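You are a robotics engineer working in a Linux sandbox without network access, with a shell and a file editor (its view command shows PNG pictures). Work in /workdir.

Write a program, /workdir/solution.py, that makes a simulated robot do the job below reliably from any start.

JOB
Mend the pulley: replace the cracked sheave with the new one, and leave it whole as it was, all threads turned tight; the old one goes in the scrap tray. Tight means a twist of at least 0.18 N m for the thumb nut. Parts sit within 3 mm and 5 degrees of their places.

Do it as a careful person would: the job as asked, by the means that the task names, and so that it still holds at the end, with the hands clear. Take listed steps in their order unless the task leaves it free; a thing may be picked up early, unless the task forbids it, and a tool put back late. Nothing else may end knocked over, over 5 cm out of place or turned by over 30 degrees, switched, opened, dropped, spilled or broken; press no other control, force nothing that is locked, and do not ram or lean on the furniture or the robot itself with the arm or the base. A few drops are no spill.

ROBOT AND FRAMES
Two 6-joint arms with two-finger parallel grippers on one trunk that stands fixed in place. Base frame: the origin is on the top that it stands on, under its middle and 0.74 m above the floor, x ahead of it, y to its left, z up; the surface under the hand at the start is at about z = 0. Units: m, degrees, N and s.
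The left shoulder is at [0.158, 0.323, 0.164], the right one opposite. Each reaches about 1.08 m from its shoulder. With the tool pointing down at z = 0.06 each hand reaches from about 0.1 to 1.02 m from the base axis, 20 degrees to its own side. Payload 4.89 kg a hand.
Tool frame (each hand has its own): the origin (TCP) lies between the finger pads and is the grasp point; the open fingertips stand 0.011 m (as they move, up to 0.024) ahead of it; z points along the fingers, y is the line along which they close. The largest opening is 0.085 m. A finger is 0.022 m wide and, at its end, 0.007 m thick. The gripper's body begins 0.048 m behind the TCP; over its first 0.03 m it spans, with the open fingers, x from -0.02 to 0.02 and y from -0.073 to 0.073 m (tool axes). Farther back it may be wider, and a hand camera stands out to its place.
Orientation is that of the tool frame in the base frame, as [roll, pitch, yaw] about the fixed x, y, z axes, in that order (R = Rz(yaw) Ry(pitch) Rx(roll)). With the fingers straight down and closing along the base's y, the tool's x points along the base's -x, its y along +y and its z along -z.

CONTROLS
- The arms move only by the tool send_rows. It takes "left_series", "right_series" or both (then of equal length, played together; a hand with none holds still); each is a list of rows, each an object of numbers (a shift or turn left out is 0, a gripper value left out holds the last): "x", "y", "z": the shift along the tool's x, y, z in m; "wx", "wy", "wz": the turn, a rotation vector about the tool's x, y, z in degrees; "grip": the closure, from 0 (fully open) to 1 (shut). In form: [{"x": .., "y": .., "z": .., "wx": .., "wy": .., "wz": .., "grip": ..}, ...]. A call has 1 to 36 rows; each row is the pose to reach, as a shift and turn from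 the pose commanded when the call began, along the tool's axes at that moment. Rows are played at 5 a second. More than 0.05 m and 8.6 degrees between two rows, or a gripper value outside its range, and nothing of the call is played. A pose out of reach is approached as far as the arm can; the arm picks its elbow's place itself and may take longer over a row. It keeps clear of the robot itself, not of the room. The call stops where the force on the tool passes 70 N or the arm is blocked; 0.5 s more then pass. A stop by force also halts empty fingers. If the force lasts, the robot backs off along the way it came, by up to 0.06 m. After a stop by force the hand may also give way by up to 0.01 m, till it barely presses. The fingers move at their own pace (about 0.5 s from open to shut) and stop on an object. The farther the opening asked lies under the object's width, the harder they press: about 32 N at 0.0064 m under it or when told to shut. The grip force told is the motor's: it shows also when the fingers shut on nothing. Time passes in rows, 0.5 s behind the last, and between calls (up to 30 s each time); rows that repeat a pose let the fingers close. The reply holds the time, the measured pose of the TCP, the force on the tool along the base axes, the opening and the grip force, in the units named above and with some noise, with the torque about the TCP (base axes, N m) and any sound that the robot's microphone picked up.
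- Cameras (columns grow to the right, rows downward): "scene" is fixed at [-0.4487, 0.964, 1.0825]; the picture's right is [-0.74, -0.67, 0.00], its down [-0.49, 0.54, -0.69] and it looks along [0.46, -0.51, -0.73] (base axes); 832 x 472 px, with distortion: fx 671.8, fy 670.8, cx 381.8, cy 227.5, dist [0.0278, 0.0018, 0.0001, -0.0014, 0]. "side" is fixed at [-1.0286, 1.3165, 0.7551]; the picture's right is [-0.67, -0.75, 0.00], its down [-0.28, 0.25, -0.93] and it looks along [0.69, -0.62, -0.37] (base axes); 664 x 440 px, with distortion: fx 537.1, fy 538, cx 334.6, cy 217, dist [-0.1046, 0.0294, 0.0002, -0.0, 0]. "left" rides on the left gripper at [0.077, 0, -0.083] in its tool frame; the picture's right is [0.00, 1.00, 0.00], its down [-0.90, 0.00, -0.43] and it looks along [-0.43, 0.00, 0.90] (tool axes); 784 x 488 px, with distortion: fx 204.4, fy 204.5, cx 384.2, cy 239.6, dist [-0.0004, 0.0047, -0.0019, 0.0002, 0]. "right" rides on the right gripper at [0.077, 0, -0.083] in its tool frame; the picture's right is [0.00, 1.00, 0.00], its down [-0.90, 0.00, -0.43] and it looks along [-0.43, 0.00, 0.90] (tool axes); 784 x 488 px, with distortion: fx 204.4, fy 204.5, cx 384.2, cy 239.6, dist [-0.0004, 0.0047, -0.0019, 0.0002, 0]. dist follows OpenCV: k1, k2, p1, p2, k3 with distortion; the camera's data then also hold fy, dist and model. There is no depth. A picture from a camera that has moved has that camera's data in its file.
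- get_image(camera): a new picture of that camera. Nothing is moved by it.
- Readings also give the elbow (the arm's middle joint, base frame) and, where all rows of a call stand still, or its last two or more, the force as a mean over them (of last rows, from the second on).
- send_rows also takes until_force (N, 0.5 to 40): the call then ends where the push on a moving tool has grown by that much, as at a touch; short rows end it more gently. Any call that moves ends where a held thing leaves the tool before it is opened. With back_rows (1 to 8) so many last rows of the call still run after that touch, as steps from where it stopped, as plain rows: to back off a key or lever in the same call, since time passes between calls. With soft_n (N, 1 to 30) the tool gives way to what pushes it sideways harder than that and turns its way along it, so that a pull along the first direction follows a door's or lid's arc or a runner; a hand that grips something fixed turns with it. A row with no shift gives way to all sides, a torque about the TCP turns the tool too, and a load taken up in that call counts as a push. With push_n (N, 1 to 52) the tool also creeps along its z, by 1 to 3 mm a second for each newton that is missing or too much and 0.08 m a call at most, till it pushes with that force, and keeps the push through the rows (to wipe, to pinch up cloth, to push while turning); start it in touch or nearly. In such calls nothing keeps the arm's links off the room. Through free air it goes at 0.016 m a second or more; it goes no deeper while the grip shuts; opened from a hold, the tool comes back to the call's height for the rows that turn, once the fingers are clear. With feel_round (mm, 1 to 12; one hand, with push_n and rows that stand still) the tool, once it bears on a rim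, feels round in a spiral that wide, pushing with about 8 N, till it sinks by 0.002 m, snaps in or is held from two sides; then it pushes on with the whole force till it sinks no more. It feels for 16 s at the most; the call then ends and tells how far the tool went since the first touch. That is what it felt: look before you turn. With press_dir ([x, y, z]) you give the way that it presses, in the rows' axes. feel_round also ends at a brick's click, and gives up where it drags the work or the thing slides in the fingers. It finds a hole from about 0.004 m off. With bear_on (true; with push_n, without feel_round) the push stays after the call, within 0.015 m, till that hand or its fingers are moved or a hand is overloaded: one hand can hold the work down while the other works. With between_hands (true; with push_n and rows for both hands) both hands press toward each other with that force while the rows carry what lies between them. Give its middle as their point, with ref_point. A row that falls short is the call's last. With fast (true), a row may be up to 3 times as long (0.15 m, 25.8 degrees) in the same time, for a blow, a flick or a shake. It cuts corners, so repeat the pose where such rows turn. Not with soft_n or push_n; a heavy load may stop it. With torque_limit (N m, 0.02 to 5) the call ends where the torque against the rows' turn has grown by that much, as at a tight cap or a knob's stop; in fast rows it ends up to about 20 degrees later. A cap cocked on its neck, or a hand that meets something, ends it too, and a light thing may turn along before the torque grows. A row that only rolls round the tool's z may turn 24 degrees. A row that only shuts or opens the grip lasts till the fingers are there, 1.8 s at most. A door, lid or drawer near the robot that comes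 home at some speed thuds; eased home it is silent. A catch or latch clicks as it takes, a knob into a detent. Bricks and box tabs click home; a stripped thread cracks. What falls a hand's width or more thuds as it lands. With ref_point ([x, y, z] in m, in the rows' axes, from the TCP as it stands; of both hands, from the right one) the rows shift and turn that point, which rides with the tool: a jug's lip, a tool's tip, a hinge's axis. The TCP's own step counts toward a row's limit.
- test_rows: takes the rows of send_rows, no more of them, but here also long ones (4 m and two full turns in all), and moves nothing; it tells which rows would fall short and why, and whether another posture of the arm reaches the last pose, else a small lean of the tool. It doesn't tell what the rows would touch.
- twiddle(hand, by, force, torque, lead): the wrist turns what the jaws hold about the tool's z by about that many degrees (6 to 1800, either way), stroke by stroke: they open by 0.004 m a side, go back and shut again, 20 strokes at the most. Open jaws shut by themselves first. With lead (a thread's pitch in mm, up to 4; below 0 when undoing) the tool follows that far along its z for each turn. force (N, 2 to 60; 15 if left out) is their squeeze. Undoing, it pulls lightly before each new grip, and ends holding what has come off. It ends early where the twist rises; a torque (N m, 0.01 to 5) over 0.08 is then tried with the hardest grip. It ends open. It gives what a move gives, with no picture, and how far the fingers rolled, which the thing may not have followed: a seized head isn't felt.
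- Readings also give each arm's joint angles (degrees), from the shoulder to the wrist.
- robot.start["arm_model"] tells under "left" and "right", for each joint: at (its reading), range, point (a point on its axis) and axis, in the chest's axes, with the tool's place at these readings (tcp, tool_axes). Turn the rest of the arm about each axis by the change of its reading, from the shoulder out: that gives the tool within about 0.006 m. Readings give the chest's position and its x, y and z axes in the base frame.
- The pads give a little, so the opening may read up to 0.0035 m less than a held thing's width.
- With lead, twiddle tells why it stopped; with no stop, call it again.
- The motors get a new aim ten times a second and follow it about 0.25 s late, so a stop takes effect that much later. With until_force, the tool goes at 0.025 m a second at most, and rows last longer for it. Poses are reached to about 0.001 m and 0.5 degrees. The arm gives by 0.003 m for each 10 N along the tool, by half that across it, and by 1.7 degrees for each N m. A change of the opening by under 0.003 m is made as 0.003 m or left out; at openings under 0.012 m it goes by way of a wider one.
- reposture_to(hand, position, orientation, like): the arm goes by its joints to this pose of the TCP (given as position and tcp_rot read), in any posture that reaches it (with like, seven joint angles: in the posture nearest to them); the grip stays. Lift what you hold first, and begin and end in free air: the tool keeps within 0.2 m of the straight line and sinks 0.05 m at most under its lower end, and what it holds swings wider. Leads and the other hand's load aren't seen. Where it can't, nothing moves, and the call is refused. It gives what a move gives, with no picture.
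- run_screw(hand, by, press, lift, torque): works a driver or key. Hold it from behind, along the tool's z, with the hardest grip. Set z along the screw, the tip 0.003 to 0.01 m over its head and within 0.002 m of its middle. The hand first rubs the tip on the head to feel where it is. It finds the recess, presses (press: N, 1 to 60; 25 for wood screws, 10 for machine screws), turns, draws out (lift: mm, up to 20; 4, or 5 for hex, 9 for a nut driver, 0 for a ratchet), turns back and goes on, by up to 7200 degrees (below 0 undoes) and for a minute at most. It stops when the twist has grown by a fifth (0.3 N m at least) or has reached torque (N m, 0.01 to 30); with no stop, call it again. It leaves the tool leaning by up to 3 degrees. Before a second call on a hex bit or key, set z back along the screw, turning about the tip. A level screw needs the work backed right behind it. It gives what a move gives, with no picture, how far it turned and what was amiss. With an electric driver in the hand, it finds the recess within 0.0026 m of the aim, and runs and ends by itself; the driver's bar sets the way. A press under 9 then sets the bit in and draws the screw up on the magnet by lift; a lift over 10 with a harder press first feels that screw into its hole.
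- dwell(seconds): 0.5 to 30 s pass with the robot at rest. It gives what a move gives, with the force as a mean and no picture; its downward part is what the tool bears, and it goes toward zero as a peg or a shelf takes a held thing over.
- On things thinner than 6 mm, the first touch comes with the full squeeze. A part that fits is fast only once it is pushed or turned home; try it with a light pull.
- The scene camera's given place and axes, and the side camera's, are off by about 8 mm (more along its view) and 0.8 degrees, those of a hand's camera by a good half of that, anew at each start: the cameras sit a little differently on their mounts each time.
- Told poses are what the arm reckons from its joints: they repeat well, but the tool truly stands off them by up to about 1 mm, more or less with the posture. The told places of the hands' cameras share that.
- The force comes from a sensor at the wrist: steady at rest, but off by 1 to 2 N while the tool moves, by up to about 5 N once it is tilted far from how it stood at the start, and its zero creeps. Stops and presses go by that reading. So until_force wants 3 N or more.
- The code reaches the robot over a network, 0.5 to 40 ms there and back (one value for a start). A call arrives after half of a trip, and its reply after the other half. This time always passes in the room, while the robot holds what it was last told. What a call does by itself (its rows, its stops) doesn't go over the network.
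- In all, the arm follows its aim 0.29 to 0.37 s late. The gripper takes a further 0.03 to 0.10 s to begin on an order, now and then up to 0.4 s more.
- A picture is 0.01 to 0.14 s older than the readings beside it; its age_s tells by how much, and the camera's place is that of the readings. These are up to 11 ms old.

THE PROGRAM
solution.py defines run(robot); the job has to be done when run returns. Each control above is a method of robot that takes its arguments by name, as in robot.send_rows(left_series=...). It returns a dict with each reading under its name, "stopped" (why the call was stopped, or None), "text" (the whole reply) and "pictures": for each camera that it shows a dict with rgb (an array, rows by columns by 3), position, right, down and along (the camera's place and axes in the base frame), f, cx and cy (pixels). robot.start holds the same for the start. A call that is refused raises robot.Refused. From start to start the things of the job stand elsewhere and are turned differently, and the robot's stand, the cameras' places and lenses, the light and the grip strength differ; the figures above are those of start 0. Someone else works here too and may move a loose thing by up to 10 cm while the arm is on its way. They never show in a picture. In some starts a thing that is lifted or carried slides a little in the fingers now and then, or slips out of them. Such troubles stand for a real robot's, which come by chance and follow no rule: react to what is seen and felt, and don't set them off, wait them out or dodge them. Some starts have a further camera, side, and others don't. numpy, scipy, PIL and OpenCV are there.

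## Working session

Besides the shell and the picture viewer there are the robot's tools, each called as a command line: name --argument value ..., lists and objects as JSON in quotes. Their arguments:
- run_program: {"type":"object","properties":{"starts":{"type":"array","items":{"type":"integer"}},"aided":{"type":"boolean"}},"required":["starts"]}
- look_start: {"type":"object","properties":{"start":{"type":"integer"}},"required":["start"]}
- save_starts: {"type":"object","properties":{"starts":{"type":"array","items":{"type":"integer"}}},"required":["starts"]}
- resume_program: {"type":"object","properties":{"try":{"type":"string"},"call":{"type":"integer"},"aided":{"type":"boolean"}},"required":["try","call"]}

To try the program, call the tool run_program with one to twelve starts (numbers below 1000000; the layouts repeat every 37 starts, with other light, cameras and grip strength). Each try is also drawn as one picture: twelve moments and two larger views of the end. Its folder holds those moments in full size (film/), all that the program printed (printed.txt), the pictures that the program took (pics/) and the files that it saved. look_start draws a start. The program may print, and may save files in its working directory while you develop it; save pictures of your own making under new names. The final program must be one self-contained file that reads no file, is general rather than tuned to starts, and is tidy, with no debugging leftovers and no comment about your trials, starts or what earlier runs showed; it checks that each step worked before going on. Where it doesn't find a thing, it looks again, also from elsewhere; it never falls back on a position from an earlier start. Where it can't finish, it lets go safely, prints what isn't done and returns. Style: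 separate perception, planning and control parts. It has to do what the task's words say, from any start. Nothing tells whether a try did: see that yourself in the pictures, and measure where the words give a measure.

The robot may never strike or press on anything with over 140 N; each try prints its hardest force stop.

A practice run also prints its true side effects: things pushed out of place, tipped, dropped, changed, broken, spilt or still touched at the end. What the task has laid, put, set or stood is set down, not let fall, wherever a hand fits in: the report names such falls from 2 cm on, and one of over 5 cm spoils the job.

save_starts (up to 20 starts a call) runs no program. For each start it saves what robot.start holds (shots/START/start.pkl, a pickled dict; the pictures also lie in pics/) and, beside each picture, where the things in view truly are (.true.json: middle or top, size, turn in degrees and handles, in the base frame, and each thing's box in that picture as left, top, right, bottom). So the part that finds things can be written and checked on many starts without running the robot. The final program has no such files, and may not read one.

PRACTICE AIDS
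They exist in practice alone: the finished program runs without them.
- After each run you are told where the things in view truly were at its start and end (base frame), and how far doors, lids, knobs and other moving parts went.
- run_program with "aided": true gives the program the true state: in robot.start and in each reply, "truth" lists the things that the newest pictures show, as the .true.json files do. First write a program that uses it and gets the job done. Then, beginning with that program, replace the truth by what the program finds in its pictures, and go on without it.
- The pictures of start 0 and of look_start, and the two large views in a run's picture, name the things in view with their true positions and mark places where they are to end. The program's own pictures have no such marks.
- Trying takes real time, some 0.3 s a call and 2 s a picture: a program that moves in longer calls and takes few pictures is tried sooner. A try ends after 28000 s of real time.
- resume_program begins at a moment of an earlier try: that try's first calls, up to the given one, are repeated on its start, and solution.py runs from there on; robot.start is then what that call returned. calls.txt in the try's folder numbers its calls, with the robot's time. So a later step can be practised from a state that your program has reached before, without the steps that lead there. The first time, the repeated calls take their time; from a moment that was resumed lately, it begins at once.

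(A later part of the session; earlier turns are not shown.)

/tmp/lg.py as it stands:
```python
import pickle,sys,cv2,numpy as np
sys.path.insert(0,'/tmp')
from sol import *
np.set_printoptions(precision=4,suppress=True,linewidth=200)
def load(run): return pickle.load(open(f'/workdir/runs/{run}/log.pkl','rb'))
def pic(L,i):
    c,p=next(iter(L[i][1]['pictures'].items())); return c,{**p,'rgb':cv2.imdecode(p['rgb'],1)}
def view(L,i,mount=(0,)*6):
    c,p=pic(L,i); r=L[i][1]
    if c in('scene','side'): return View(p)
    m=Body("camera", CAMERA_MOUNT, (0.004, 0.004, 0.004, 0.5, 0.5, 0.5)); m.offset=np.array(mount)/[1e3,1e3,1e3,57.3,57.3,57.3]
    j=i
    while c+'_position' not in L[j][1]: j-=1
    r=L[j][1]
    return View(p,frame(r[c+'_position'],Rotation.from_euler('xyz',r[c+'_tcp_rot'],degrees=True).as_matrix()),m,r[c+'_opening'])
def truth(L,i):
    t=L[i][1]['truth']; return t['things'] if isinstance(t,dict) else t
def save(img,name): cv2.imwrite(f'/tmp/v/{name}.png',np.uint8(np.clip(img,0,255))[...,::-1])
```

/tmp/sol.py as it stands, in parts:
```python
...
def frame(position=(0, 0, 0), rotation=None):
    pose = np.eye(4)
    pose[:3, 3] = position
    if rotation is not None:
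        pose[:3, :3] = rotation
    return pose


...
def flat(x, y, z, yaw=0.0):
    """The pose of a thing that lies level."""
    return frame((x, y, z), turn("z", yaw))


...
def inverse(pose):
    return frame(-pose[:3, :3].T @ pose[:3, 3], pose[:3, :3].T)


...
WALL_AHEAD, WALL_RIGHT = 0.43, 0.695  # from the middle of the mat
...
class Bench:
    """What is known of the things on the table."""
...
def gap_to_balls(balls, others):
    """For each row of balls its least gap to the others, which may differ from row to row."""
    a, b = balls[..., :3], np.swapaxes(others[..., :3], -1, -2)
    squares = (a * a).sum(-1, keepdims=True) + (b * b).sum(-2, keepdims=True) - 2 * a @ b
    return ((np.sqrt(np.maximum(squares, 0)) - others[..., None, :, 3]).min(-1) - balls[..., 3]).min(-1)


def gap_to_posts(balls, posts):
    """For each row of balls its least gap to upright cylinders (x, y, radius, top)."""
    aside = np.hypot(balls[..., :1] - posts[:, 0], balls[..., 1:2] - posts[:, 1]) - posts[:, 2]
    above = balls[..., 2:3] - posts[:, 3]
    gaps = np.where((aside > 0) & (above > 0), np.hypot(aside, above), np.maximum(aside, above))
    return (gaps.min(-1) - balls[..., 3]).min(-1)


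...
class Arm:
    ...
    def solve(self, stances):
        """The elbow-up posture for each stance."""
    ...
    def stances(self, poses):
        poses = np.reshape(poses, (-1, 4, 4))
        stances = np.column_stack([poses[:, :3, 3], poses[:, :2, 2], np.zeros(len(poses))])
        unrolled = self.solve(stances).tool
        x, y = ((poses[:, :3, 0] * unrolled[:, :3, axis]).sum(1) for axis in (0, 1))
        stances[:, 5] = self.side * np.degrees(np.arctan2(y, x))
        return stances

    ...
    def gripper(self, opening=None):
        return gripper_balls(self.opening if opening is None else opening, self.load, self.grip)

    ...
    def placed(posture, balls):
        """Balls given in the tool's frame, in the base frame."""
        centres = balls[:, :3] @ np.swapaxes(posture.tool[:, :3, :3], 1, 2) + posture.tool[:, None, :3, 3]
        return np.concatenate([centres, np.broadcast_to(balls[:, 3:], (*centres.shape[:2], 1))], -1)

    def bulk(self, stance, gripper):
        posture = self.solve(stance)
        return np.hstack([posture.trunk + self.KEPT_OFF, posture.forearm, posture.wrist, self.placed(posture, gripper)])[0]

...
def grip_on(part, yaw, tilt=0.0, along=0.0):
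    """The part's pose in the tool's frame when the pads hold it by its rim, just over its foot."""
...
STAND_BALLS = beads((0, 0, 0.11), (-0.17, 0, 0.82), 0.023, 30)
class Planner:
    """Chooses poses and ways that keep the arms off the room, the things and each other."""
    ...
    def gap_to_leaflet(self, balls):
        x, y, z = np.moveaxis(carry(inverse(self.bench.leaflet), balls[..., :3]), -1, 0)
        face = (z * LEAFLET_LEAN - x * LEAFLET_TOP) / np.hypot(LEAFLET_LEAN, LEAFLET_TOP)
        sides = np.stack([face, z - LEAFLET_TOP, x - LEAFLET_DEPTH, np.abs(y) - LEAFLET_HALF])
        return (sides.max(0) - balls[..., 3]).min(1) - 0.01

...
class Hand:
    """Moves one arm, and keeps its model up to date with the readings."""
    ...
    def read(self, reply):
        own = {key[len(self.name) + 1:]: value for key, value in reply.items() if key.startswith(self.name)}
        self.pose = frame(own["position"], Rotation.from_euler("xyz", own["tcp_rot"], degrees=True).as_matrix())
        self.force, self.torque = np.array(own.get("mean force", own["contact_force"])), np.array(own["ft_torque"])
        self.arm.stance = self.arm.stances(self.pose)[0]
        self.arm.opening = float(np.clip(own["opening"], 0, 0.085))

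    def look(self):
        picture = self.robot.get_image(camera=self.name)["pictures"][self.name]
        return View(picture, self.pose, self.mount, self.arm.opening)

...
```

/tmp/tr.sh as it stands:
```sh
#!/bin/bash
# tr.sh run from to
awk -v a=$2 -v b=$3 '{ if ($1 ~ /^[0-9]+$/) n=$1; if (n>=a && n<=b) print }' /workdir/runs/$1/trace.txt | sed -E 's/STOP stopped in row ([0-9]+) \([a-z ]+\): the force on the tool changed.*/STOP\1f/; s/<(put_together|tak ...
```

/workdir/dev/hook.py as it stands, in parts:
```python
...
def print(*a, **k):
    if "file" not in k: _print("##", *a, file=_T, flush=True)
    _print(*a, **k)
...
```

run_program --starts '[0,1,2,3,5,6,15,17,21,22,30,36]' --aided true

```text
start 0: the program ran to its end; ended at 38 s after 23 calls; force stops 0; side effects: none; picture: runs/017_start0/film.png
truly, at the start (base frame, m): pulley shell middle [0.12, 0.159, 0.037], turned -55.0 degrees; sheave middle [-0.051, 0.469, 0.007], turned 10.0 degrees; middle plate middle [0.132, 0.142, 0.039], turned -55.0 degrees; outer cheek middle [0.132, 0.142, 0.055], turned -55.0 degrees; thumb nut middle [0.105, 0.18, 0.066], turned -55.0 degrees; thumb nut middle [0.159, 0.105, 0.066], turned -55.0 degrees; scrap top [0.117, -0.14, 0.004], turned -90.0 degrees; leaflet middle [0.396, 0.212, 0.133], turned -89.0 degrees
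truly, at the end (base frame, m): pulley shell middle [0.12, 0.159, 0.037], turned -55.0 degrees; sheave middle [-0.051, 0.469, 0.007], turned 10.0 degrees; middle plate middle [0.132, 0.142, 0.039], turned -55.0 degrees; outer cheek middle [0.132, 0.142, 0.055], turned -55.0 degrees; thumb nut middle [0.105, 0.18, 0.066], turned -55.0 degrees; thumb nut middle [0.159, 0.105, 0.066], turned -55.0 degrees; scrap top [0.117, -0.14, 0.004], turned -90.0 degrees; scrap tray middle [0.117, -0.14, 0.015], turned -90.0 degrees
Stopped: the new sheave is out of reach. Not done: find the things; take the pulley apart; put the cracked sheave in the scrap tray; put the pulley together with the new sheave; turn the thumb nuts tight; leave the pulley in its place and check it.

start 1: the program ran to its end; ended at 300 s after 164 calls; force stops 0; side effects: none; picture: runs/017_start1/film.png
truly, at the start (base frame, m): pulley shell middle [0.121, 0.102, 0.037], turned -94.0 degrees; sheave middle [-0.072, 0.277, 0.007], turned 116.0 degrees; middle plate middle [0.12, 0.081, 0.039], turned -94.0 degrees; outer cheek middle [0.12, 0.081, 0.055], turned -94.0 degrees; thumb nut middle [0.123, 0.127, 0.066], turned -94.0 degrees; thumb nut middle [0.117, 0.035, 0.066], turned -94.0 degrees; leaflet middle [0.386, 0.199, 0.133], turned -93.0 degrees
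truly, at the end (base frame, m): pulley shell middle [0.135, 0.101, 0.037], turned -93.0 degrees; sheave middle [-0.072, 0.277, 0.007], turned 116.0 degrees; middle plate middle [0.24, -0.181, 0.012], turned -93.0 degrees; sheave middle [0.265, -0.061, 0.007], turned -123.0 degrees; outer cheek middle [0.132, 0.251, 0.008], turned -180.0 degrees; thumb nut middle [0.193, -0.024, 0.01], turned -61.0 degrees; thumb nut middle [0.072, 0.156, 0.01], turned -63.0 degrees; cracked sheave middle [0.348, -0.085, 0.007], turned -135.0 degrees; scrap top [0.117, -0.19, 0.004], turned -90.0 degrees; scrap tray middle [0.117, -0.19, 0.015], turned -90.0 degrees
Stopped: the scrap tray is out of reach. Not done: put the cracked sheave in the scrap tray; put the pulley together with the new sheave; turn the thumb nuts tight; leave the pulley in its place and check it.

start 2: the program ran to its end; ended at 703 s after 397 calls; force stops 0; side effects: none; picture: runs/017_start2/film.png
truly, at the start (base frame, m): pulley shell middle [0.259, 0.11, 0.037], turned -108.0 degrees; sheave middle [0.079, 0.196, 0.007], turned 67.0 degrees; middle plate middle [0.253, 0.09, 0.039], turned -108.0 degrees; outer cheek middle [0.253, 0.09, 0.055], turned -108.0 degrees; thumb nut middle [0.267, 0.134, 0.066], turned -108.0 degrees; thumb nut middle [0.239, 0.046, 0.066], turned -108.0 degrees; cracked sheave middle [0.253, 0.09, 0.019], turned -108.0 degrees; scrap top [0.267, -0.14, 0.004], turned -90.0 degrees; leaflet middle [0.534, 0.131, 0.133], turned -91.0 degrees; scrap tray middle [0.267, -0.14, 0.015], turned -90.0 degrees
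truly, at the end (base frame, m): pulley shell middle [0.254, 0.12, 0.037], turned -102.0 degrees; sheave middle [0.25, 0.1, 0.019], turned 109.0 degrees; middle plate middle [0.25, 0.1, 0.039], turned -101.0 degrees; outer cheek middle [0.249, 0.1, 0.055], turned -102.0 degrees; thumb nut middle [0.259, 0.145, 0.066], turned 40.0 degrees; thumb nut middle [0.24, 0.055, 0.066], turned -142.0 degrees; cracked sheave middle [0.267, -0.141, 0.011], turned -179.0 degrees; scrap top [0.267, -0.14, 0.004], turned -90.0 degrees; scrap tray middle [0.267, -0.14, 0.015], turned -90.0 degrees
The first thumb nut is tight: 0.30 N m.
The second thumb nut is tight: 0.28 N m.
The pulley is mended.

start 3: the program ran to its end; ended at 629 s after 327 calls; force stops 0; side effects: none; picture: runs/017_start3/film.png
truly, at the start (base frame, m): pulley shell middle [0.323, 0.181, 0.037], turned -130.0 degrees; sheave middle [0.248, 0.43, 0.007], turned -39.0 degrees; middle plate middle [0.309, 0.165, 0.039], turned -130.0 degrees; sheave middle [0.309, 0.165, 0.043], turned -130.0 degrees; outer cheek middle [0.309, 0.165, 0.055], turned -130.0 degrees; thumb nut middle [0.339, 0.2, 0.066], turned -130.0 degrees; thumb nut middle [0.28, 0.13, 0.066], turned -130.0 degrees; cracked sheave middle [0.309, 0.165, 0.019], turned -130.0 degrees; scrap top [0.317, -0.14, 0.004], turned -90.0 degrees; leaflet middle [0.541, 0.036, 0.133], turned -95.0 degrees; scrap tray middle [0.317, -0.14, 0.015], turned -90.0 degrees
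truly, at the end (base frame, m): pulley shell middle [0.324, 0.186, 0.037], turned -134.0 degrees; sheave middle [0.309, 0.172, 0.019], turned -70.0 degrees; middle plate middle [0.309, 0.172, 0.039], turned -134.0 degrees; outer cheek middle [0.309, 0.171, 0.056], turned -134.0 degrees; thumb nut middle [0.341, 0.204, 0.067], turned 105.0 degrees; thumb nut middle [0.277, 0.138, 0.067], turned -47.0 degrees; scrap top [0.317, -0.14, 0.004], turned -90.0 degrees; leaflet middle [0.541, 0.036, 0.133], turned -95.0 degrees; scrap tray middle [0.317, -0.14, 0.015], turned -90.0 degrees
Mishap: the left hand fell short.
Stopped: the right hand fell short. Not done: turn the thumb nuts tight; leave the pulley in its place and check it.
The hands couldn't be taken clear: the right hand fell short.

start 5: the program ran to its end; ended at 775 s after 425 calls; force stops 0; side effects: none; picture: runs/017_start5/film.png
truly, at the start (base frame, m): pulley shell middle [0.317, 0.225, 0.037], turned -52.0 degrees; sheave middle [0.2, 0.487, 0.007], turned 159.0 degrees; middle plate middle [0.329, 0.208, 0.039], turned -52.0 degrees; sheave middle [0.329, 0.208, 0.043], turned -52.0 degrees; outer cheek middle [0.329, 0.208, 0.055], turned -52.0 degrees; thumb nut middle [0.301, 0.245, 0.066], turned -52.0 degrees; thumb nut middle [0.357, 0.172, 0.066], turned -52.0 degrees; cracked sheave middle [0.329, 0.208, 0.019], turned -52.0 degrees; scrap top [0.317, -0.14, 0.004], turned -90.0 degrees; leaflet middle [0.552, 0.222, 0.133], turned -85.0 degrees; scrap tray middle [0.317, -0.14, 0.015], turned -90.0 degrees
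truly, at the end (base frame, m): pulley shell middle [0.314, 0.226, 0.037], turned -59.0 degrees; sheave middle [0.325, 0.208, 0.019], turned -25.0 degrees; middle plate middle [0.325, 0.208, 0.039], turned -59.0 degrees; sheave middle [0.325, 0.208, 0.043], turned -61.0 degrees; outer cheek middle [0.324, 0.208, 0.055], turned -59.0 degrees; thumb nut middle [0.301, 0.247, 0.066], turned -48.0 degrees; thumb nut middle [0.349, 0.169, 0.066], turned 22.0 degrees; cracked sheave middle [0.319, -0.141, 0.011], turned 0.0 degrees; scrap top [0.317, -0.14, 0.004], turned -90.0 degrees; scrap tray middle [0.317, -0.14, 0.015], turned -90.0 degrees
The first thumb nut is tight: 0.26 N m.
The second thumb nut is tight: 0.27 N m.
The pulley is mended.

start 6: the program ran to its end; ended at 770 s after 427 calls; force stops 0; side effects: none; picture: runs/017_start6/film.png
truly, at the start (base frame, m): pulley shell middle [0.232, 0.148, 0.037], turned -72.0 degrees; sheave middle [0.218, 0.52, 0.007], turned 130.0 degrees; middle plate middle [0.238, 0.129, 0.039], turned -72.0 degrees; sheave middle [0.238, 0.129, 0.043], turned -72.0 degrees; outer cheek middle [0.238, 0.129, 0.055], turned -72.0 degrees; thumb nut middle [0.224, 0.173, 0.066], turned -72.0 degrees; thumb nut middle [0.252, 0.085, 0.066], turned -72.0 degrees; cracked sheave middle [0.238, 0.129, 0.019], turned -72.0 degrees; scrap top [0.217, -0.14, 0.004], turned -90.0 degrees; leaflet middle [0.452, 0.018, 0.133], turned -102.0 degrees
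truly, at the end (base frame, m): pulley shell middle [0.233, 0.15, 0.037], turned -69.0 degrees; sheave middle [0.24, 0.131, 0.019], turned -156.0 degrees; middle plate middle [0.24, 0.131, 0.039], turned -69.0 degrees; outer cheek middle [0.24, 0.131, 0.055], turned -69.0 degrees; thumb nut middle [0.224, 0.174, 0.066], turned 108.0 degrees; thumb nut middle [0.257, 0.088, 0.066], turned 4.0 degrees; cracked sheave middle [0.23, -0.141, 0.011], turned -179.0 degrees; scrap top [0.217, -0.14, 0.004], turned -90.0 degrees; leaflet middle [0.452, 0.018, 0.133], turned -102.0 degrees; scrap tray middle [0.217, -0.14, 0.015], turned -90.0 degrees
The first thumb nut is tight: 0.31 N m.
The second thumb nut is tight: 0.36 N m.
The pulley is mended.

start 15: the program ran to its end; ended at 750 s after 420 calls; force stops 0; side effects: none; picture: runs/017_start15/film.png
truly, at the start (base frame, m): pulley shell middle [0.18, 0.239, 0.037], turned -34.0 degrees; sheave middle [0.028, 0.231, 0.007], turned -7.0 degrees; middle plate middle [0.197, 0.227, 0.039], turned -34.0 degrees; sheave middle [0.197, 0.227, 0.043], turned -34.0 degrees; outer cheek middle [0.197, 0.227, 0.055], turned -34.0 degrees; thumb nut middle [0.159, 0.253, 0.066], turned -34.0 degrees; thumb nut middle [0.235, 0.201, 0.066], turned -34.0 degrees; cracked sheave middle [0.197, 0.227, 0.019], turned -34.0 degrees; scrap top [0.167, -0.14, 0.004], turned -90.0 degrees; leaflet middle [0.437, 0.205, 0.133], turned -98.0 degrees; scrap tray middle [0.167, -0.14, 0.015], turned -90.0 degrees
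truly, at the end (base frame, m): pulley shell middle [0.182, 0.238, 0.037], turned -34.0 degrees; sheave middle [0.199, 0.226, 0.019], turned -73.0 degrees; middle plate middle [0.198, 0.227, 0.039], turned -34.0 degrees; sheave middle [0.199, 0.226, 0.043], turned -34.0 degrees; outer cheek middle [0.199, 0.226, 0.055], turned -34.0 degrees; thumb nut middle [0.161, 0.252, 0.066], turned 140.0 degrees; thumb nut middle [0.237, 0.201, 0.067], turned 40.0 degrees; cracked sheave middle [0.166, -0.125, 0.011], turned 0.0 degrees; scrap top [0.167, -0.14, 0.004], turned -90.0 degrees; scrap tray middle [0.167, -0.14, 0.015], turned -90.0 degrees
The first thumb nut is tight: 0.27 N m.
The second thumb nut is tight: 0.27 N m.
The pulley is mended.

start 17: the program ran to its end; ended at 753 s after 433 calls; force stops 0; side effects: none; picture: runs/017_start17/film.png
truly, at the start (base frame, m): pulley shell middle [0.274, 0.181, 0.037], turned -54.0 degrees; sheave middle [0.183, 0.394, 0.007], turned 132.0 degrees; middle plate middle [0.286, 0.164, 0.039], turned -54.0 degrees; sheave middle [0.286, 0.164, 0.043], turned -54.0 degrees; outer cheek middle [0.286, 0.164, 0.055], turned -54.0 degrees; thumb nut middle [0.259, 0.201, 0.066], turned -54.0 degrees; thumb nut middle [0.313, 0.127, 0.066], turned -54.0 degrees; cracked sheave middle [0.286, 0.164, 0.019], turned -54.0 degrees; scrap top [0.267, -0.19, 0.004], turned -90.0 degrees; leaflet middle [0.546, 0.041, 0.133], turned -94.0 degrees; scrap tray middle [0.267, -0.19, 0.015], turned -90.0 degrees
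truly, at the end (base frame, m): pulley shell middle [0.275, 0.185, 0.037], turned -59.0 degrees; sheave middle [0.286, 0.167, 0.019], turned 5.0 degrees; middle plate middle [0.286, 0.168, 0.039], turned -59.0 degrees; sheave middle [0.286, 0.167, 0.043], turned -60.0 degrees; outer cheek middle [0.286, 0.167, 0.055], turned -60.0 degrees; thumb nut middle [0.262, 0.207, 0.066], turned 113.0 degrees; thumb nut middle [0.309, 0.128, 0.066], turned 27.0 degrees; cracked sheave middle [0.268, -0.189, 0.011], turned -1.0 degrees; scrap top [0.267, -0.19, 0.004], turned -90.0 degrees; scrap tray middle [0.267, -0.19, 0.015], turned -90.0 degrees; leaflet middle [0.546, 0.041, 0.133], turned -94.0 degrees
Mishap: the outer cheek slipped from the fingers.
The first thumb nut is tight: 0.27 N m.
The second thumb nut is tight: 0.32 N m.
The pulley is mended.

start 21: the program ran to its end; ended at 732 s after 418 calls; force stops 0; side effects: none; picture: runs/017_start21/film.png
truly, at the start (base frame, m): pulley shell middle [0.169, 0.073, 0.037], turned -102.0 degrees; sheave middle [0.265, 0.395, 0.007], turned -10.0 degrees; middle plate middle [0.165, 0.053, 0.039], turned -102.0 degrees; outer cheek middle [0.165, 0.053, 0.055], turned -102.0 degrees; thumb nut middle [0.174, 0.098, 0.066], turned -102.0 degrees; thumb nut middle [0.156, 0.008, 0.066], turned -102.0 degrees; scrap top [0.167, -0.19, 0.004], turned -90.0 degrees; leaflet middle [0.418, 0.105, 0.133], turned -95.0 degrees
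truly, at the end (base frame, m): pulley shell middle [0.17, 0.072, 0.037], turned -103.0 degrees; sheave middle [0.166, 0.053, 0.019], turned -123.0 degrees; middle plate middle [0.165, 0.052, 0.039], turned -104.0 degrees; sheave middle [0.166, 0.053, 0.043], turned -82.0 degrees; outer cheek middle [0.166, 0.053, 0.055], turned -104.0 degrees; thumb nut middle [0.176, 0.097, 0.066], turned 65.0 degrees; thumb nut middle [0.155, 0.008, 0.066], turned -16.0 degrees; cracked sheave middle [0.178, -0.188, 0.011], turned -179.0 degrees; scrap top [0.167, -0.19, 0.004], turned -90.0 degrees; scrap tray middle [0.167, -0.19, 0.015], turned -90.0 degrees; leaflet middle [0.418, 0.105, 0.133], turned -95.0 degrees
The first thumb nut is tight: 0.26 N m.
The second thumb nut is tight: 0.39 N m.
The pulley is mended.

start 22: the program ran to its end; ended at 351 s after 176 calls; force stops 0; side effects: none; picture: runs/017_start22/film.png
truly, at the start (base frame, m): pulley shell middle [0.119, 0.043, 0.037], turned -103.0 degrees; sheave middle [0.195, 0.359, 0.007], turned 158.0 degrees; middle plate middle [0.114, 0.023, 0.039], turned -103.0 degrees; outer cheek middle [0.114, 0.023, 0.055], turned -103.0 degrees; thumb nut middle [0.125, 0.068, 0.066], turned -103.0 degrees; thumb nut middle [0.103, -0.022, 0.066], turned -103.0 degrees; scrap top [0.117, -0.19, 0.004], turned -90.0 degrees; leaflet middle [0.378, 0.106, 0.133], turned -87.0 degrees; scrap tray middle [0.117, -0.19, 0.015], turned -90.0 degrees
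truly, at the end (base frame, m): pulley shell middle [0.148, 0.042, 0.037], turned -102.0 degrees; sheave middle [0.069, 0.157, 0.01], turned -142.0 degrees; middle plate middle [0.336, -0.239, 0.012], turned -103.0 degrees; sheave middle [0.192, 0.227, 0.01], turned -102.0 degrees; outer cheek middle [0.24, -0.216, 0.005], turned -90.0 degrees; thumb nut middle [0.24, -0.047, 0.007], turned -41.0 degrees; thumb nut middle [0.144, 0.168, 0.01], turned -42.0 degrees; cracked sheave middle [0.108, 0.241, 0.01], turned 90.0 degrees; scrap top [0.117, -0.19, 0.004], turned -90.0 degrees; scrap tray middle [0.117, -0.19, 0.015], turned -90.0 degrees; leaflet middle [0.378, 0.106, 0.133], turned -87.0 degrees
Stopped: the scrap tray is out of reach. Not done: put the cracked sheave in the scrap tray; put the pulley together with the new sheave; turn the thumb nuts tight; leave the pulley in its place and check it.

start 30: the program ran to its end; ended at 411 s after 195 calls; force stops 0; side effects: none; picture: runs/017_start30/film.png
truly, at the start (base frame, m): pulley shell middle [0.143, 0.17, 0.037], turned -77.0 degrees; sheave middle [-0.076, 0.44, 0.007], turned 96.0 degrees; middle plate middle [0.148, 0.15, 0.039], turned -77.0 degrees; sheave middle [0.148, 0.15, 0.043], turned -77.0 degrees; outer cheek middle [0.148, 0.15, 0.055], turned -77.0 degrees; thumb nut middle [0.137, 0.194, 0.066], turned -77.0 degrees; thumb nut middle [0.158, 0.105, 0.066], turned -77.0 degrees; cracked sheave middle [0.148, 0.15, 0.019], turned -77.0 degrees; scrap top [0.117, -0.14, 0.004], turned -90.0 degrees; leaflet middle [0.384, 0.123, 0.133], turned -87.0 degrees; scrap tray middle [0.117, -0.14, 0.015], turned -90.0 degrees
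truly, at the end (base frame, m): pulley shell middle [0.142, 0.169, 0.037], turned -77.0 degrees; sheave middle [0.048, 0.168, 0.01], turned 127.0 degrees; middle plate middle [0.42, -0.18, 0.012], turned -76.0 degrees; sheave middle [0.168, 0.3, 0.01], turned -17.0 degrees; outer cheek middle [0.288, -0.156, 0.005], turned 0.0 degrees; thumb nut middle [0.06, 0.24, 0.01], turned 154.0 degrees; thumb nut middle [0.204, 0.228, 0.01], turned -14.0 degrees; cracked sheave middle [0.264, -0.252, 0.007], turned -134.0 degrees; scrap top [0.117, -0.14, 0.004], turned -90.0 degrees; scrap tray middle [0.117, -0.14, 0.015], turned -90.0 degrees; leaflet middle [0.384, 0.123, 0.133], turned -87.0 degrees
Stopped: the scrap tray is out of reach. Not done: put the cracked sheave in the scrap tray; put the pulley together with the new sheave; turn the thumb nuts tight; leave the pulley in its place and check it.

start 36: the program ran to its end; ended at 646 s after 334 calls; force stops 0; side effects: none; picture: runs/017_start36/film.png
truly, at the start (base frame, m): pulley shell middle [0.195, 0.154, 0.037], turned -110.0 degrees; sheave middle [0.225, 0.417, 0.007], turned 86.0 degrees; middle plate middle [0.188, 0.134, 0.039], turned -110.0 degrees; outer cheek middle [0.188, 0.134, 0.055], turned -110.0 degrees; thumb nut middle [0.204, 0.177, 0.066], turned -110.0 degrees; thumb nut middle [0.172, 0.091, 0.066], turned -110.0 degrees; scrap top [0.167, -0.19, 0.004], turned -90.0 degrees; leaflet middle [0.4, 0.19, 0.133], turned -94.0 degrees
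truly, at the end (base frame, m): pulley shell middle [0.2, 0.155, 0.037], turned -110.0 degrees; sheave middle [0.193, 0.136, 0.019], turned 6.0 degrees; middle plate middle [0.193, 0.136, 0.039], turned -110.0 degrees; outer cheek middle [0.192, 0.136, 0.056], turned -110.0 degrees; thumb nut middle [0.209, 0.179, 0.067], turned -44.0 degrees; thumb nut middle [0.177, 0.093, 0.067], turned -45.0 degrees; scrap top [0.167, -0.19, 0.004], turned -90.0 degrees; leaflet middle [0.408, 0.189, 0.133], turned -92.0 degrees; scrap tray middle [0.167, -0.19, 0.015], turned -90.0 degrees
Mishap: the left hand fell short.
Stopped: the right hand fell short. Not done: turn the thumb nuts tight; leave the pulley in its place and check it.
The hands couldn't be taken clear: the right hand fell short.
```

```bash
cd /workdir; for s in 3 36; do echo == $s; grep -B3 -A0 -m1 "out of reach" runs/017_start$s/trace.txt | cut -c1-260;  grep "out of reach" runs/017_start$s/trace.txt | tail -n +2 | head -3| cut -c1-260; done; echo; grep -E "^ +room|^ +tray" runs/017_start{0,1,22,30,36}/trace.txt | cut -c6-120; tail -12 runs/017_start0/trace.txt | cut -c1-170
```

```text
== 3
320 r lower<come_down<tighten_both<tighten 9 t617 [0.2735, 0.1347, 0.0879] q7 10.6 F [-0.8, -0.1, -0.6] Tz 0.0 op 0.0444  
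321 r shut_on<grasp<tighten_both<tighten 1 t618 [0.2734, 0.1346, 0.0879] q7 10.6 F [-0.8, -0.64, -0.4] Tz 0.0 op 0.026  
322 l go<travel<hover<tighten_both 21 t623 [0.1576, 0.7155, 0.1987] q7 -128.8 F [-0.6, -0.2, 0.5] Tz 0.0 op 0.044  
323 l go<travel<hover<tighten_both 16 t624 [0.1962, 0.6103, 0.183] q7 -129.1 F [-0.2, -0.2, 0.3] Tz -0.01 op 0.044  ['left hand out of reach, approached as far as the arm can: row 3 (row 3: the arm would meet the other arm; short by 0.005 m and 1.0 degrees)']
325 r back_off<tighten<_run_code<_run_module_as_main 1 t626 [0.2734, 0.1348, 0.0879] q7 10.6 F [-0.7, -0.1, -0.5] Tz 0.0 op 0.0377  ['right hand out of reach, approached as far as the arm can: row 1 (row 1: the arm would meet the other arm; short by 0.01 m and
327 r back_off<leave<_run_code<_run_module_as_main 1 t628 [0.2734, 0.1348, 0.0879] q7 10.6 F [-0.7, -0.2, -0.4] Tz 0.0 op 0.0496  ['right hand out of reach, approached as far as the arm can: row 1 (row 1: the arm would meet the other arm; short by 0.01 m and 0
== 36
327 r lower<come_down<tighten_both<tighten 9 t636 [0.1757, 0.0886, 0.0881] q7 -8.3 F [-0.3, -0.2, 0.9] Tz -0.03 op 0.0445  
328 r shut_on<grasp<tighten_both<tighten 1 t638 [0.1757, 0.0885, 0.0881] q7 -8.3 F [0.21, -0.2, 1.18] Tz -0.05 op 0.026  
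329 l go<travel<hover<tighten_both 6 t640 [0.1192, 0.6993, 0.3012] q7 0.1 F [-0.7, 1.1, 0.6] Tz 0.01 op 0.0445  
330 l go<travel<hover<tighten_both 10 t642 [0.2184, 0.5833, 0.2612] q7 0.0 F [-1.1, 0.7, 0.7] Tz 0.02 op 0.0445  ['left hand out of reach, approached as far as the arm can: row 5 (row 5: the arm would meet the other arm; short by 0.016 m and 4.0 degrees)']
332 r back_off<tighten<_run_code<_run_module_as_main 1 t644 [0.1757, 0.0886, 0.0881] q7 -8.3 F [-0.6, 0.2, 0.6] Tz -0.05 op 0.0376  ['right hand out of reach, approached as far as the arm can: row 1 (row 1: the arm would meet the other arm; short by 0.01 m and
334 r back_off<leave<_run_code<_run_module_as_main 1 t646 [0.1757, 0.0886, 0.088] q7 -8.3 F [-0.4, 0.3, 0.9] Tz -0.05 op 0.0497  ['right hand out of reach, approached as far as the arm can: row 1 (row 1: the arm would meet the other arm; short by 0.01 m and 0.

017_start0/trace.txt:    room True [0.11 0.14 0.  ] [0.295 0.2   4.   ]
017_start0/trace.txt:    tray True [ 0.116 -0.135 90.   ]
017_start1/trace.txt:    room True [0.106 0.12  0.   ] [0.281 0.205 0.   ]
017_start1/trace.txt:    tray True [ 0.112 -0.174 90.   ]
017_start1/trace.txt:    tray True [ 0.115 -0.189 90.   ]
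017_start22/trace.txt:    room True [ 0.11  0.1  -2.  ] [0.28  0.095 4.   ]
017_start22/trace.txt:    tray True [ 0.116 -0.18  90.   ]
017_start22/trace.txt:    tray True [ 0.116 -0.189 90.   ]
017_start30/trace.txt:    room True [0.114 0.156 0.   ] [0.289 0.116 4.   ]
017_start30/trace.txt:    tray True [ 0.12  -0.135 90.   ]
017_start30/trace.txt:    tray True [ 0.117 -0.138 90.   ]
017_start36/trace.txt:    room True [0.162 0.084 0.   ] [ 0.307  0.214 -4.   ]
017_start36/trace.txt:    room True [0.158 0.084 0.   ] [ 0.303  0.189 -2.   ]
017_start36/trace.txt:    room True [0.162 0.084 0.   ] [0.307 0.194 0.   ]
017_start36/trace.txt:    tray True [ 0.162 -0.192 90.   ]
017_start36/trace.txt:    tray True [ 0.168 -0.189 90.   ]
16 PIC right look<view_of<find_pulley<survey
    pulley [  0.1317   0.142    0.0029 125.1025] shell 0.96/53 e(-0.1 -0.2 0.3 0.1); crack 0.00/0; middl 1.00/4 e(-0.2 0.0 -0.1 0.2); sheav 0.00/0 e(182.8 -326.9 35.9); c
17 r go<travel<rest<use 12 t26 [0.2147, 0.0151, 0.2057] q7 -67.9 F [0.0, 0.7, -0.2] Tz -0.01 op 0.0851  
18 r go<travel<rest<use 12 t29 [0.313, -0.0961, 0.2818] q7 -0.2 F [0.1, 0.5, -0.1] Tz -0.03 op 0.0851  
19 r go<travel<rest<use 4 t31 [0.3595, -0.2208, 0.3391] q7 -0.3 F [-0.5, 0.6, -0.1] Tz 0.0 op 0.0851  
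20 l go<travel<view_of<inspect 11 t34 [-0.0552, 0.5253, 0.0699] q7 -55.1 F [-0.6, 0.7, 0.2] Tz 0.08 op 0.0851  
21 PIC left look<view_of<inspect<find_part
    sightings new sheave [(0.513, -0.046, 0.472, 90.0)]
    part [-0.0459  0.4699 -0.0044 89.9443] sheav 0.74/130 e(5.1 0.9 -4.4)
## Stopped: the new sheave is out of reach. Not done: find the things; take the pulley apart; put the cracked sheave in the scrap tray; put the pulley together with the n
22 l open_to<back_off<leave<_run_code 1 t35 [-0.0555, 0.5253, 0.0699] q7 -55.2 F [-0.47, 0.54, -0.06] Tz 0.06 op 0.0851  
23 l go<travel<rest<leave 11 t38 [-0.0402, 0.8304, 0.3397] q7 0.2 F [0.5, -0.8, 0.0] Tz 0.0 op 0.0851  
```

```bash
cd /tmp; cat > /tmp/near.py <<'E'
from lg import *
def setup(L,i):
    class Rb: start=L[0][1]
    l,r=Hand(Rb,'left'),Hand(Rb,'right'); pl=Planner(Bench(),[l.arm,r.arm])
    l.read(L[i][1]); r.read(L[i][1]); return l,r,pl
def pair(A,B):
    d=np.linalg.norm(A[:,None,:3]-B[None,:,:3],axis=2)-A[:,None,3]-B[None,:,3]; i,j=np.unravel_index(d.argmin(),d.shape); return round(float(d[i,j]),3),int(i),int(j)
def groups(a):
    p=a.solve(a.stance); return dict(trunk=p.trunk[0],fore=p.forearm[0],wrist=p.wrist[0],hand=a.placed(p,a.gripper())[0])
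if __name__=='__main__':
  for run,i in (('017_start3',323),('017_start36',330)):
    L=load(run); l,r,pl=setup(L,i); A,B=groups(l.arm),groups(r.arm)
    print(L[i][1]['left_joint angles'],L[i][1]['right_joint angles'],L[i][1]['left_elbow'],L[i][1]['right_elbow'],A['trunk'][19],B['trunk'][19])
    print(sorted((pair(A[a],B[b]),a,b) for a in A for b in B)[:3])
E
python3 near.py
```

```text
[-87.1, -41.9, 0.0, 139.6, 95.8, 91.8, -129.1] [57.0, 19.2, 0.0, 113.5, 146.3, 92.6, 10.6] [0.053, 0.1361, 0.48] [0.1304, -0.299, 0.565] [0.2013 0.1287 0.48   0.065 ] [ 0.0061 -0.2186  0.5656  0.065 ]
[((0.03, 16, 8), 'trunk', 'wrist'), ((0.118, 13, 1), 'trunk', 'hand'), ((0.146, 0, 8), 'fore', 'wrist')]
[-81.9, -46.1, 0.0, 129.7, 83.7, 90.0, 0.0] [61.2, 10.2, 0.0, 126.0, 150.0, 87.7, -8.3] [0.0241, 0.1161, 0.4588] [0.0899, -0.3501, 0.5821] [0.1706 0.0949 0.4585 0.065 ] [-0.0394 -0.2791  0.5822  0.065 ]
[((0.028, 19, 8), 'trunk', 'wrist'), ((0.106, 14, 1), 'trunk', 'hand'), ((0.112, 0, 8), 'fore', 'wrist')]
```

```bash
cd /tmp; python3 - <<'E'
from near import *
for s in (2,5,6,15,17,21):
    L=load(f'017_start{s}'); idx=[int(l.split()[0]) for l in open(f'/workdir/runs/017_start{s}/trace.txt') if '<wind' in l]
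    best=[]
    for i in idx[::3]:
        l,r,pl=setup(L,i); A,B=groups(l.arm),groups(r.arm)
        best+=[(pair(A[a],B[b]),a,b) for a in A for b in B]
    d={}
    for x in sorted(best): d.setdefault(x[1:],x[0])
    print(s,list(d.items())[:4])
E
cd /workdir; sed -n 1,40p runs/017_start36/trace.txt | cut -c1-150 | grep -v sightings
```

```text
2 [(('hand', 'hand'), (0.025, 1, 1)), (('hand', 'wrist'), (0.045, 1, 12)), (('wrist', 'hand'), (0.045, 12, 1)), (('wrist', 'wrist'), (0.066, 12, 12))]
5 [(('hand', 'hand'), (0.025, 1, 1)), (('wrist', 'hand'), (0.043, 12, 1)), (('hand', 'wrist'), (0.044, 1, 12)), (('wrist', 'wrist'), (0.064, 12, 12))]
6 [(('hand', 'hand'), (0.025, 1, 1)), (('hand', 'wrist'), (0.044, 1, 12)), (('wrist', 'hand'), (0.044, 12, 1)), (('wrist', 'wrist'), (0.065, 12, 12))]
15 [(('hand', 'hand'), (0.036, 4, 1)), (('wrist', 'hand'), (0.045, 12, 1)), (('hand', 'wrist'), (0.057, 4, 12)), (('wrist', 'wrist'), (0.058, 7, 4))]
17 [(('hand', 'hand'), (0.025, 1, 1)), (('hand', 'wrist'), (0.044, 1, 12)), (('wrist', 'hand'), (0.044, 12, 1)), (('wrist', 'wrist'), (0.065, 12, 12))]
21 [(('hand', 'hand'), (0.024, 1, 1)), (('hand', 'wrist'), (0.043, 1, 12)), (('wrist', 'hand'), (0.043, 12, 1)), (('wrist', 'wrist'), (0.064, 12, 12))]
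1 l go<slide<rise<survey 2 t1 [0.4103, 0.5083, 0.3397] q7 -35.9 F [-0.7, 0.1, 0.1] Tz 0.0 op 0.0852  
2 r go<slide<rise<survey 3 t2 [0.4736, 0.0264, 0.3396] q7 34.4 F [0.0, 0.8, 0.9] Tz -0.01 op 0.0852  
3 l go<travel<rest<survey 18 t7 [-0.0407, 0.8301, 0.34] q7 0.2 F [-0.1, 0.0, -0.3] Tz 0.0 op 0.0852  
4 r go<travel<hover<survey 6 t9 [0.28, 0.0802, 0.3402] q7 52.3 F [-0.8, 0.9, 0.6] Tz 0.0 op 0.0852  
5 PIC right look<survey<_run_code<_run_module_as_main
    room True [0.162 0.084 0.   ] [ 0.307  0.214 -4.   ]
    pulley None None
6 r go<travel<hover<survey 3 t11 [0.3599, -0.0001, 0.3401] q7 39.3 F [-0.6, 0.1, 0.4] Tz -0.02 op 0.0852  
7 PIC right look<survey<_run_code<_run_module_as_main
    room True [0.158 0.084 0.   ] [ 0.303  0.189 -2.   ]
    pulley None None
8 r go<travel<hover<survey 5 t13 [0.2201, -0.0805, 0.3397] q7 43.8 F [-0.2, -0.2, 0.6] Tz -0.02 op 0.0852  
9 PIC right look<survey<_run_code<_run_module_as_main
    room True [0.162 0.084 0.   ] [0.307 0.194 0.   ]
    pulley [ 0.1846  0.1324  0.0099 69.4642] shell 0.87/30 e(-3.2 -2.4 7.5 -0.5); crack 0.00/0; middl 1.00/1 e(-3.4 -1.7 6.9 -0.6); sheav 0.00/0 e(-40
    tray True [ 0.162 -0.192 90.   ]
10 PIC scene fixed_views<survey<_run_code<_run_module_as_main
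11 PIC side fixed_views<survey<_run_code<_run_module_as_main
12 r go<travel<calibrate<survey 13 t17 [0.1913, 0.1061, 0.1348] q7 136.8 F [-1.0, 0.2, 1.3] Tz 0.0 op 0.0852  
13 PIC right look<calibrate<survey<_run_code
    pulley [ 0.1847  0.1383  0.0094 69.7348] shell 1.00/4 e(-3.2 3.5 7.1 -0.3); crack 0.00/0; middl 0.00/0 e(-3.4 4.1 6.4 -0.3); sheav 0.00/0 e(-40.4 
14 r go<travel<calibrate<survey 13 t21 [0.2109, 0.1399, 0.1352] q7 46.5 F [-0.6, 0.4, 1.2] Tz 0.0 op 0.0852  
15 PIC right look<calibrate<survey<_run_code
    pulley [ 0.1848  0.131   0.009  69.6769] shell 1.00/12 e(-3.1 -3.8 6.5 -0.3); crack 0.00/0; middl 1.00/7 e(-3.4 -3.1 6.0 -0.4); sheav 0.00/0 e(-40
16 r go<travel<calibrate<survey 12 t24 [0.1773, 0.1588, 0.1346] q7 -39.3 F [0.3, 0.5, 0.4] Tz 0.0 op 0.0852  
17 PIC right look<calibrate<survey<_run_code
    pulley [ 0.1917  0.1306  0.009  69.69  ] shell 1.00/6 e(3.8 -4.2 6.4 -0.3); crack 0.00/0; middl 0.00/0 e(3.7 -3.3 6.0 -0.3); sheav 0.00/0 e(-33.3 
18 r go<travel<calibrate<survey 13 t28 [0.1575, 0.1251, 0.1346] q7 -129.2 F [-0.9, 0.8, 1.0] Tz 0.0 op 0.0852  
19 PIC right look<calibrate<survey<_run_code
    pulley [ 0.1909  0.1381  0.0087 69.7192] shell 1.00/13 e(3.1 3.4 6.2 -0.3); crack 0.00/0; middl 1.00/2 e(3.1 4.1 5.7 -0.4); sheav 0.00/0 e(-33.9 -
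    calibrate True [ 3.18  0.63  7.31 -0.26 -0.17 -0.1 ]
20 r go<travel<view_of<find_pulley 1 t29 [0.1652, 0.1305, 0.1335] q7 -129.7 F [-0.4, 1.0, 0.4] Tz -0.01 op 0.0852  
21 PIC right look<view_of<find_pulley<survey
    pulley [ 0.1877  0.1344  0.0026 69.6776] shell 1.00/39 e(-0.2 -0.4 0.1 -0.3); crack 0.00/0; middl 1.00/4 e(-0.2 0.5 -0.4 -0.6); sheav 0.00/0 e(-37
22 r go<travel<rest<use 13 t32 [0.2715, -0.0604, 0.2469] q7 -59.0 F [0.2, 0.1, 0.2] Tz -0.02 op 0.0852  
23 r go<travel<rest<use 12 t36 [0.3599, -0.2198, 0.3406] q7 -0.3 F [0.1, 0.6, 0.9] Tz 0.0 op 0.0852  
24 l go<travel<view_of<inspect 14 t39 [0.2553, 0.4763, 0.0694] q7 1.6 F [-1.1, 1.9, 0.5] Tz 0.14 op 0.0852  
```

```bash
cd /tmp; cat > /tmp/moved.py <<'E'
from lg import *
def moved(run,names=('leaflet','scrap tray')):
    L=load(run); last={}
    for i,(n,r) in enumerate(L):
        if n in('get_image','start') and 'truth' in r:
            for t in truth(L,i):
                if t['name'] in names:
                    c=(*t['centre'],t['yaw'])
                    if t['name'] in last and (np.abs(np.subtract(c,last[t['name']][1]))>[.0015,.0015,.0015,1.5]).any(): print(run,t['name'],last[t['name']],i,c)
                    last[t['name']]=(i,c)
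if __name__=='__main__':
    for run in sys.argv[1:]: moved(run)
E
python3 moved.py $(cd /workdir/runs; ls -d 017_*); /tmp/tr.sh 017_start36 24 48 150 | grep -vE "sightings|^ +part"
```

```text
017_start36 leaflet (28, (0.4, 0.19, 0.133, -94.0)) 39 (0.408, 0.189, 0.133, -92.0)
24 l go<travel<view_of<inspect 14 t39 [0.2553,0.4763,0.0694] q7 1.6 F [-1.1,1.9,0.5] Tz 0.14 op 0.0852  
25 PIC left look<view_of<inspect<find_part
26 l go<travel<rest<use 14 t43 [-0.0407,0.8304,0.3388] q7 0.0 F [-0.4,0.0,-0.6] Tz 0.0 op 0.0852  
27 r go<travel<hover<reach_for 18 t47 [0.2282,0.4025,0.0763] q7 -36.6 F [0.5,-1.1,1.4] Tz -0.01 op 0.0699  
28 PIC right look<see_part<reach_for<take
29 r go<slide<come_down<take 1 t48 [0.2286,0.4087,0.076] q7 -34.0 F [0.6,-1.5,1.2] Tz 0.01 op 0.0699  
30 r lower<come_down<take<survey 13 t52 [0.2283,0.409,0.0252] q7 -34.0 F [-0.2,-0.6,0.8] Tz -0.04 op 0.0699  
31 r shut_on<grasp<take<survey 1 t54 [0.2283,0.409,0.0254] q7 -34.0 F [-0.09,-0.41,2.49] Tz -0.04 op 0.0504  
32 r go<slide<rise<take 6 t55 [0.2282,0.4085,0.0692] q7 -34.0 F [0.0,0.1,0.0] Tz -0.03 op 0.0504  
33 r go<travel<hover<park 20 t60 [0.0986,0.1829,0.1028] q7 106.2 F [0.4,0.7,0.3] Tz -0.01 op 0.0504  
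34 r go<travel<hover<park 6 t62 [0.0978,0.1833,0.0733] q7 106.7 F [-1.4,2.5,-1.5] Tz -0.19 op 0.0504  
35 r lower<set_down<park<survey 18 t66 [0.0986,0.1829,0.0281] q7 106.6 F [-1.5,2.3,0.9] Tz -0.17 op 0.0504 STOP17f
36 r open_to<set_down<park<survey 1 t67 [0.0985,0.1829,0.0281] q7 106.6 F [-1.57,2.3,0.36] Tz -0.13 op 0.0705  
37 r go<slide<rise<set_down 4 t69 [0.0984,0.1829,0.0782] q7 106.6 F [-1.4,1.8,-1.1] Tz -0.15 op 0.0705  
38 r go<travel<hover<reach_for 16 t73 [0.1719,0.0916,0.1199] q7 -6.7 F [-0.2,1.0,1.2] Tz -0.01 op 0.0445  
39 PIC right look<see_part<reach_for<take
    pulley [ 0.1888  0.1345  0.003  69.835 ] shell 0.97/37 e(0.8 -0.2 0.5 -0.2); crack 0.00/0; middl 1.00/5 e(0.8 0.5 -0.0 -0.1); sheav 0.00/0 e(81.8 
40 r go<slide<come_down<take 1 t74 [0.173,0.0913,0.1197] q7 -6.8 F [-1.1,1.1,1.0] Tz -0.01 op 0.0445  
41 r lower<come_down<take 9 t76 [0.1728,0.0918,0.0853] q7 -7.2 F [-0.6,0.7,1.1] Tz -0.01 op 0.0445  
42 r roll_to<unscrew<take 8 t79 [0.1729,0.0918,0.085] q7 160.0 F [-0.4,0.5,0.9] Tz 0.0 op 0.0445  
43 r shut_on<grasp<unscrew<take 1 t80 [0.1725,0.0916,0.0852] q7 160.0 F [-1.14,-0.15,1.42] Tz 0.01 op 0.0252  
44 r roll_to<unscrew<take 16 t84 [0.1734,0.0916,0.086] q7 -159.9 F [1.7,1.1,1.1] Tz -0.03 op 0.0252  
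45 r open_to<unscrew<take 1 t85 [0.1734,0.0916,0.086] q7 -159.9 F [-0.1,0.58,1.1] Tz 0.0 op 0.036  
46 r roll_to<unscrew<take 14 t88 [0.1734,0.0916,0.0867] q7 159.8 F [-0.7,0.2,0.8] Tz 0.0 op 0.036  
47 r shut_on<grasp<unscrew<take 1 t90 [0.1731,0.0915,0.0868] q7 159.8 F [-1.35,-0.13,1.41] Tz 0.0 op 0.0256  
48 r roll_to<unscrew<take 16 t94 [0.1734,0.0917,0.0876] q7 -159.9 F [1.4,1.6,1.6] Tz -0.02 op 0.0256  
```

```bash
cd /tmp; python3 - <<'E'
from near import *
L=load('017_start36'); print([t for t in truth(L,28) if t['name']=='leaflet'])
l,r,pl=setup(L,32); a=r.arm; s0=a.stance.copy(); r.read(L[33][1]); s1=a.stance.copy()
print(s0,s1)
for name,leaf in (('est',flat(.307,.194,0,0)),('true',flat(.4,.19,0,-4)@frame((-.097,0,0)))):
    pl.bench.leaflet=leaf
    for sh in np.linspace(0,1,11):
        a.stance=s0+sh*(s1-s0); G=groups(a)
        g={k:np.array([pl.gap_to_leaflet(v[None,j:j+1])[0]+.01 for j in range(len(v))]) for k,v in G.items()}
        k=min(g,key=lambda k:g[k].min()); j=g[k].argmin()
        if name=='true': print(round(sh,1),k,j,round(g[k][j],3),G[k][j])
E
ls /workdir/runs/017_start36/film
```

```text
[{'name': 'leaflet', 'centre': [0.4, 0.19, 0.133], 'size': [0.42, 0.193, 0.265], 'yaw': -94.0, 'tilt': 0, 'foot_top_z': [0.0, 0.265]}]
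[  0.2282   0.4085   0.0692  -0.1301   0.5616 -34.0057] [  0.0986   0.1829   0.1028  -0.0009  -0.0015 106.2101]
0.0 wrist 0 0.022 [0.353  0.1269 0.2193 0.048 ]
0.1 wrist 0 0.043 [0.338  0.1171 0.2368 0.048 ]
0.2 wrist 0 0.063 [0.3233 0.1078 0.2529 0.048 ]
0.3 wrist 0 0.083 [0.3088 0.0988 0.2676 0.048 ]
0.4 wrist 0 0.102 [0.2946 0.0901 0.2813 0.048 ]
0.5 wrist 0 0.12 [0.2806 0.0818 0.294  0.048 ]
0.6 wrist 0 0.137 [0.2668 0.0737 0.3057 0.048 ]
0.7 wrist 0 0.154 [0.2532 0.0661 0.3167 0.048 ]
0.8 wrist 0 0.17 [0.2397 0.0587 0.3268 0.048 ]
0.9 wrist 0 0.186 [0.2264 0.0517 0.3362 0.048 ]
1.0 hand 12 0.197 [0.1194 0.2042 0.0878 0.006 ]
00_0s.png
01_21s.png
02_60s.png
03_84s.png
04_109s.png
05_162s.png
06_201s.png
07_285s.png
08_359s.png
09_444s.png
10_610s.png
11_646s.png
```

```bash
cd /tmp; cat > /tmp/tray.py <<'E'
from near import *
def parts(pl,arm,S,gr,without=()):
    p=arm.solve(S); hand=arm.placed(p,gr); whole=np.hstack([p.trunk[:,4:],p.forearm,p.wrist,hand]); beside=arm.other.bulk(arm.other.stance,arm.other.gripper())
    return dict(sound=p.sound*1.-.5,stand=gap_to_balls(whole,STAND_BALLS)-.005,other=gap_to_balls(whole,beside)-.005,wt=gap_to_balls(p.wrist[:,4:],p.trunk+arm.KEPT_OFF),ht=gap_to_balls(hand,p.trunk+arm.KEPT_OFF),hf=gap_to_balls(hand,p.forearm),
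      posts=gap_to_posts(np.hstack([p.wrist, hand]), np.vstack([pl.fixed_posts, pl.bench.posts(without)])),leaf=pl.gap_to_leaflet(whole),flank=(whole[...,1]-whole[...,3]).min(1)-(pl.bench.mat[1,3]-WALL_RIGHT)),p
if __name__=='__main__':
  for run,mat,leaf,tray in (('017_start1',(.106,.12),(.281,.205),(.115,-.189)),('017_start30',(.114,.156),(.289,.116),(.117,-.138))):
    L=load(run); l,r,pl=setup(L,len(L)-1); b=pl.bench; b.mat=flat(*mat,0); b.leaflet=flat(*leaf,0); b.tray=flat(*tray,0,90); a=r.arm
    a.load=b.layers[0]; a.grip=grip_on(a.load,0); print(a.shoulder)
    for dx in (0,0.02):
      poses=[flat(tray[0]+dx,tray[1],.004,y)@inverse(a.grip) for y in range(0,360,30)]
      g,p=parts(pl,a,a.stances(poses),a.gripper(.06),['tray']); print(p.joints[0].round(0))
      for k,v in g.items():
        if v.min()<.01: print('  ',k,(v*1000).round(0))
E
python3 tray.py
```

```text
[ 0.0599 -0.4199  0.164 ]
[ 42. -24. 161. 136.  90.  42.]
   wt [-11. -11. -11. -11. -11. -11. -11. -11. -11. -11. -11. -11.]
   flank [-28. -28. -28. -28. -28. -28. -28. -28. -28. -28. -28. -28.]
[ 38. -23. 160. 137.  90.  38.]
   sound [ 500.  500.  500.  500.  500.  500.  500. -500.  500.  500.  500.  500.]
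   wt [-7. -7. -7. -7. -7. -7. -7. -7. -7. -7. -7. -7.]
   flank [-11. -11. -11. -11. -11. -11. -11. -11. -11. -11. -11. -11.]
[ 0.0601 -0.4199  0.164 ]
[ 51. -11. 154. 143.  90.  51.]
   sound [ 500.  500.  500.  500.  500.  500.  500.  500. -500.  500.  500.  500.]
   flank [-9. -9. -9. -9. -9. -9. -9. -9. -9. -9. -9. -9.]
[ 47. -10. 153. 143.  90.  47.]
   flank [-1. -1. -1. -1. -1. -1. -1. -1. -1. -1. -1. -1.]
```

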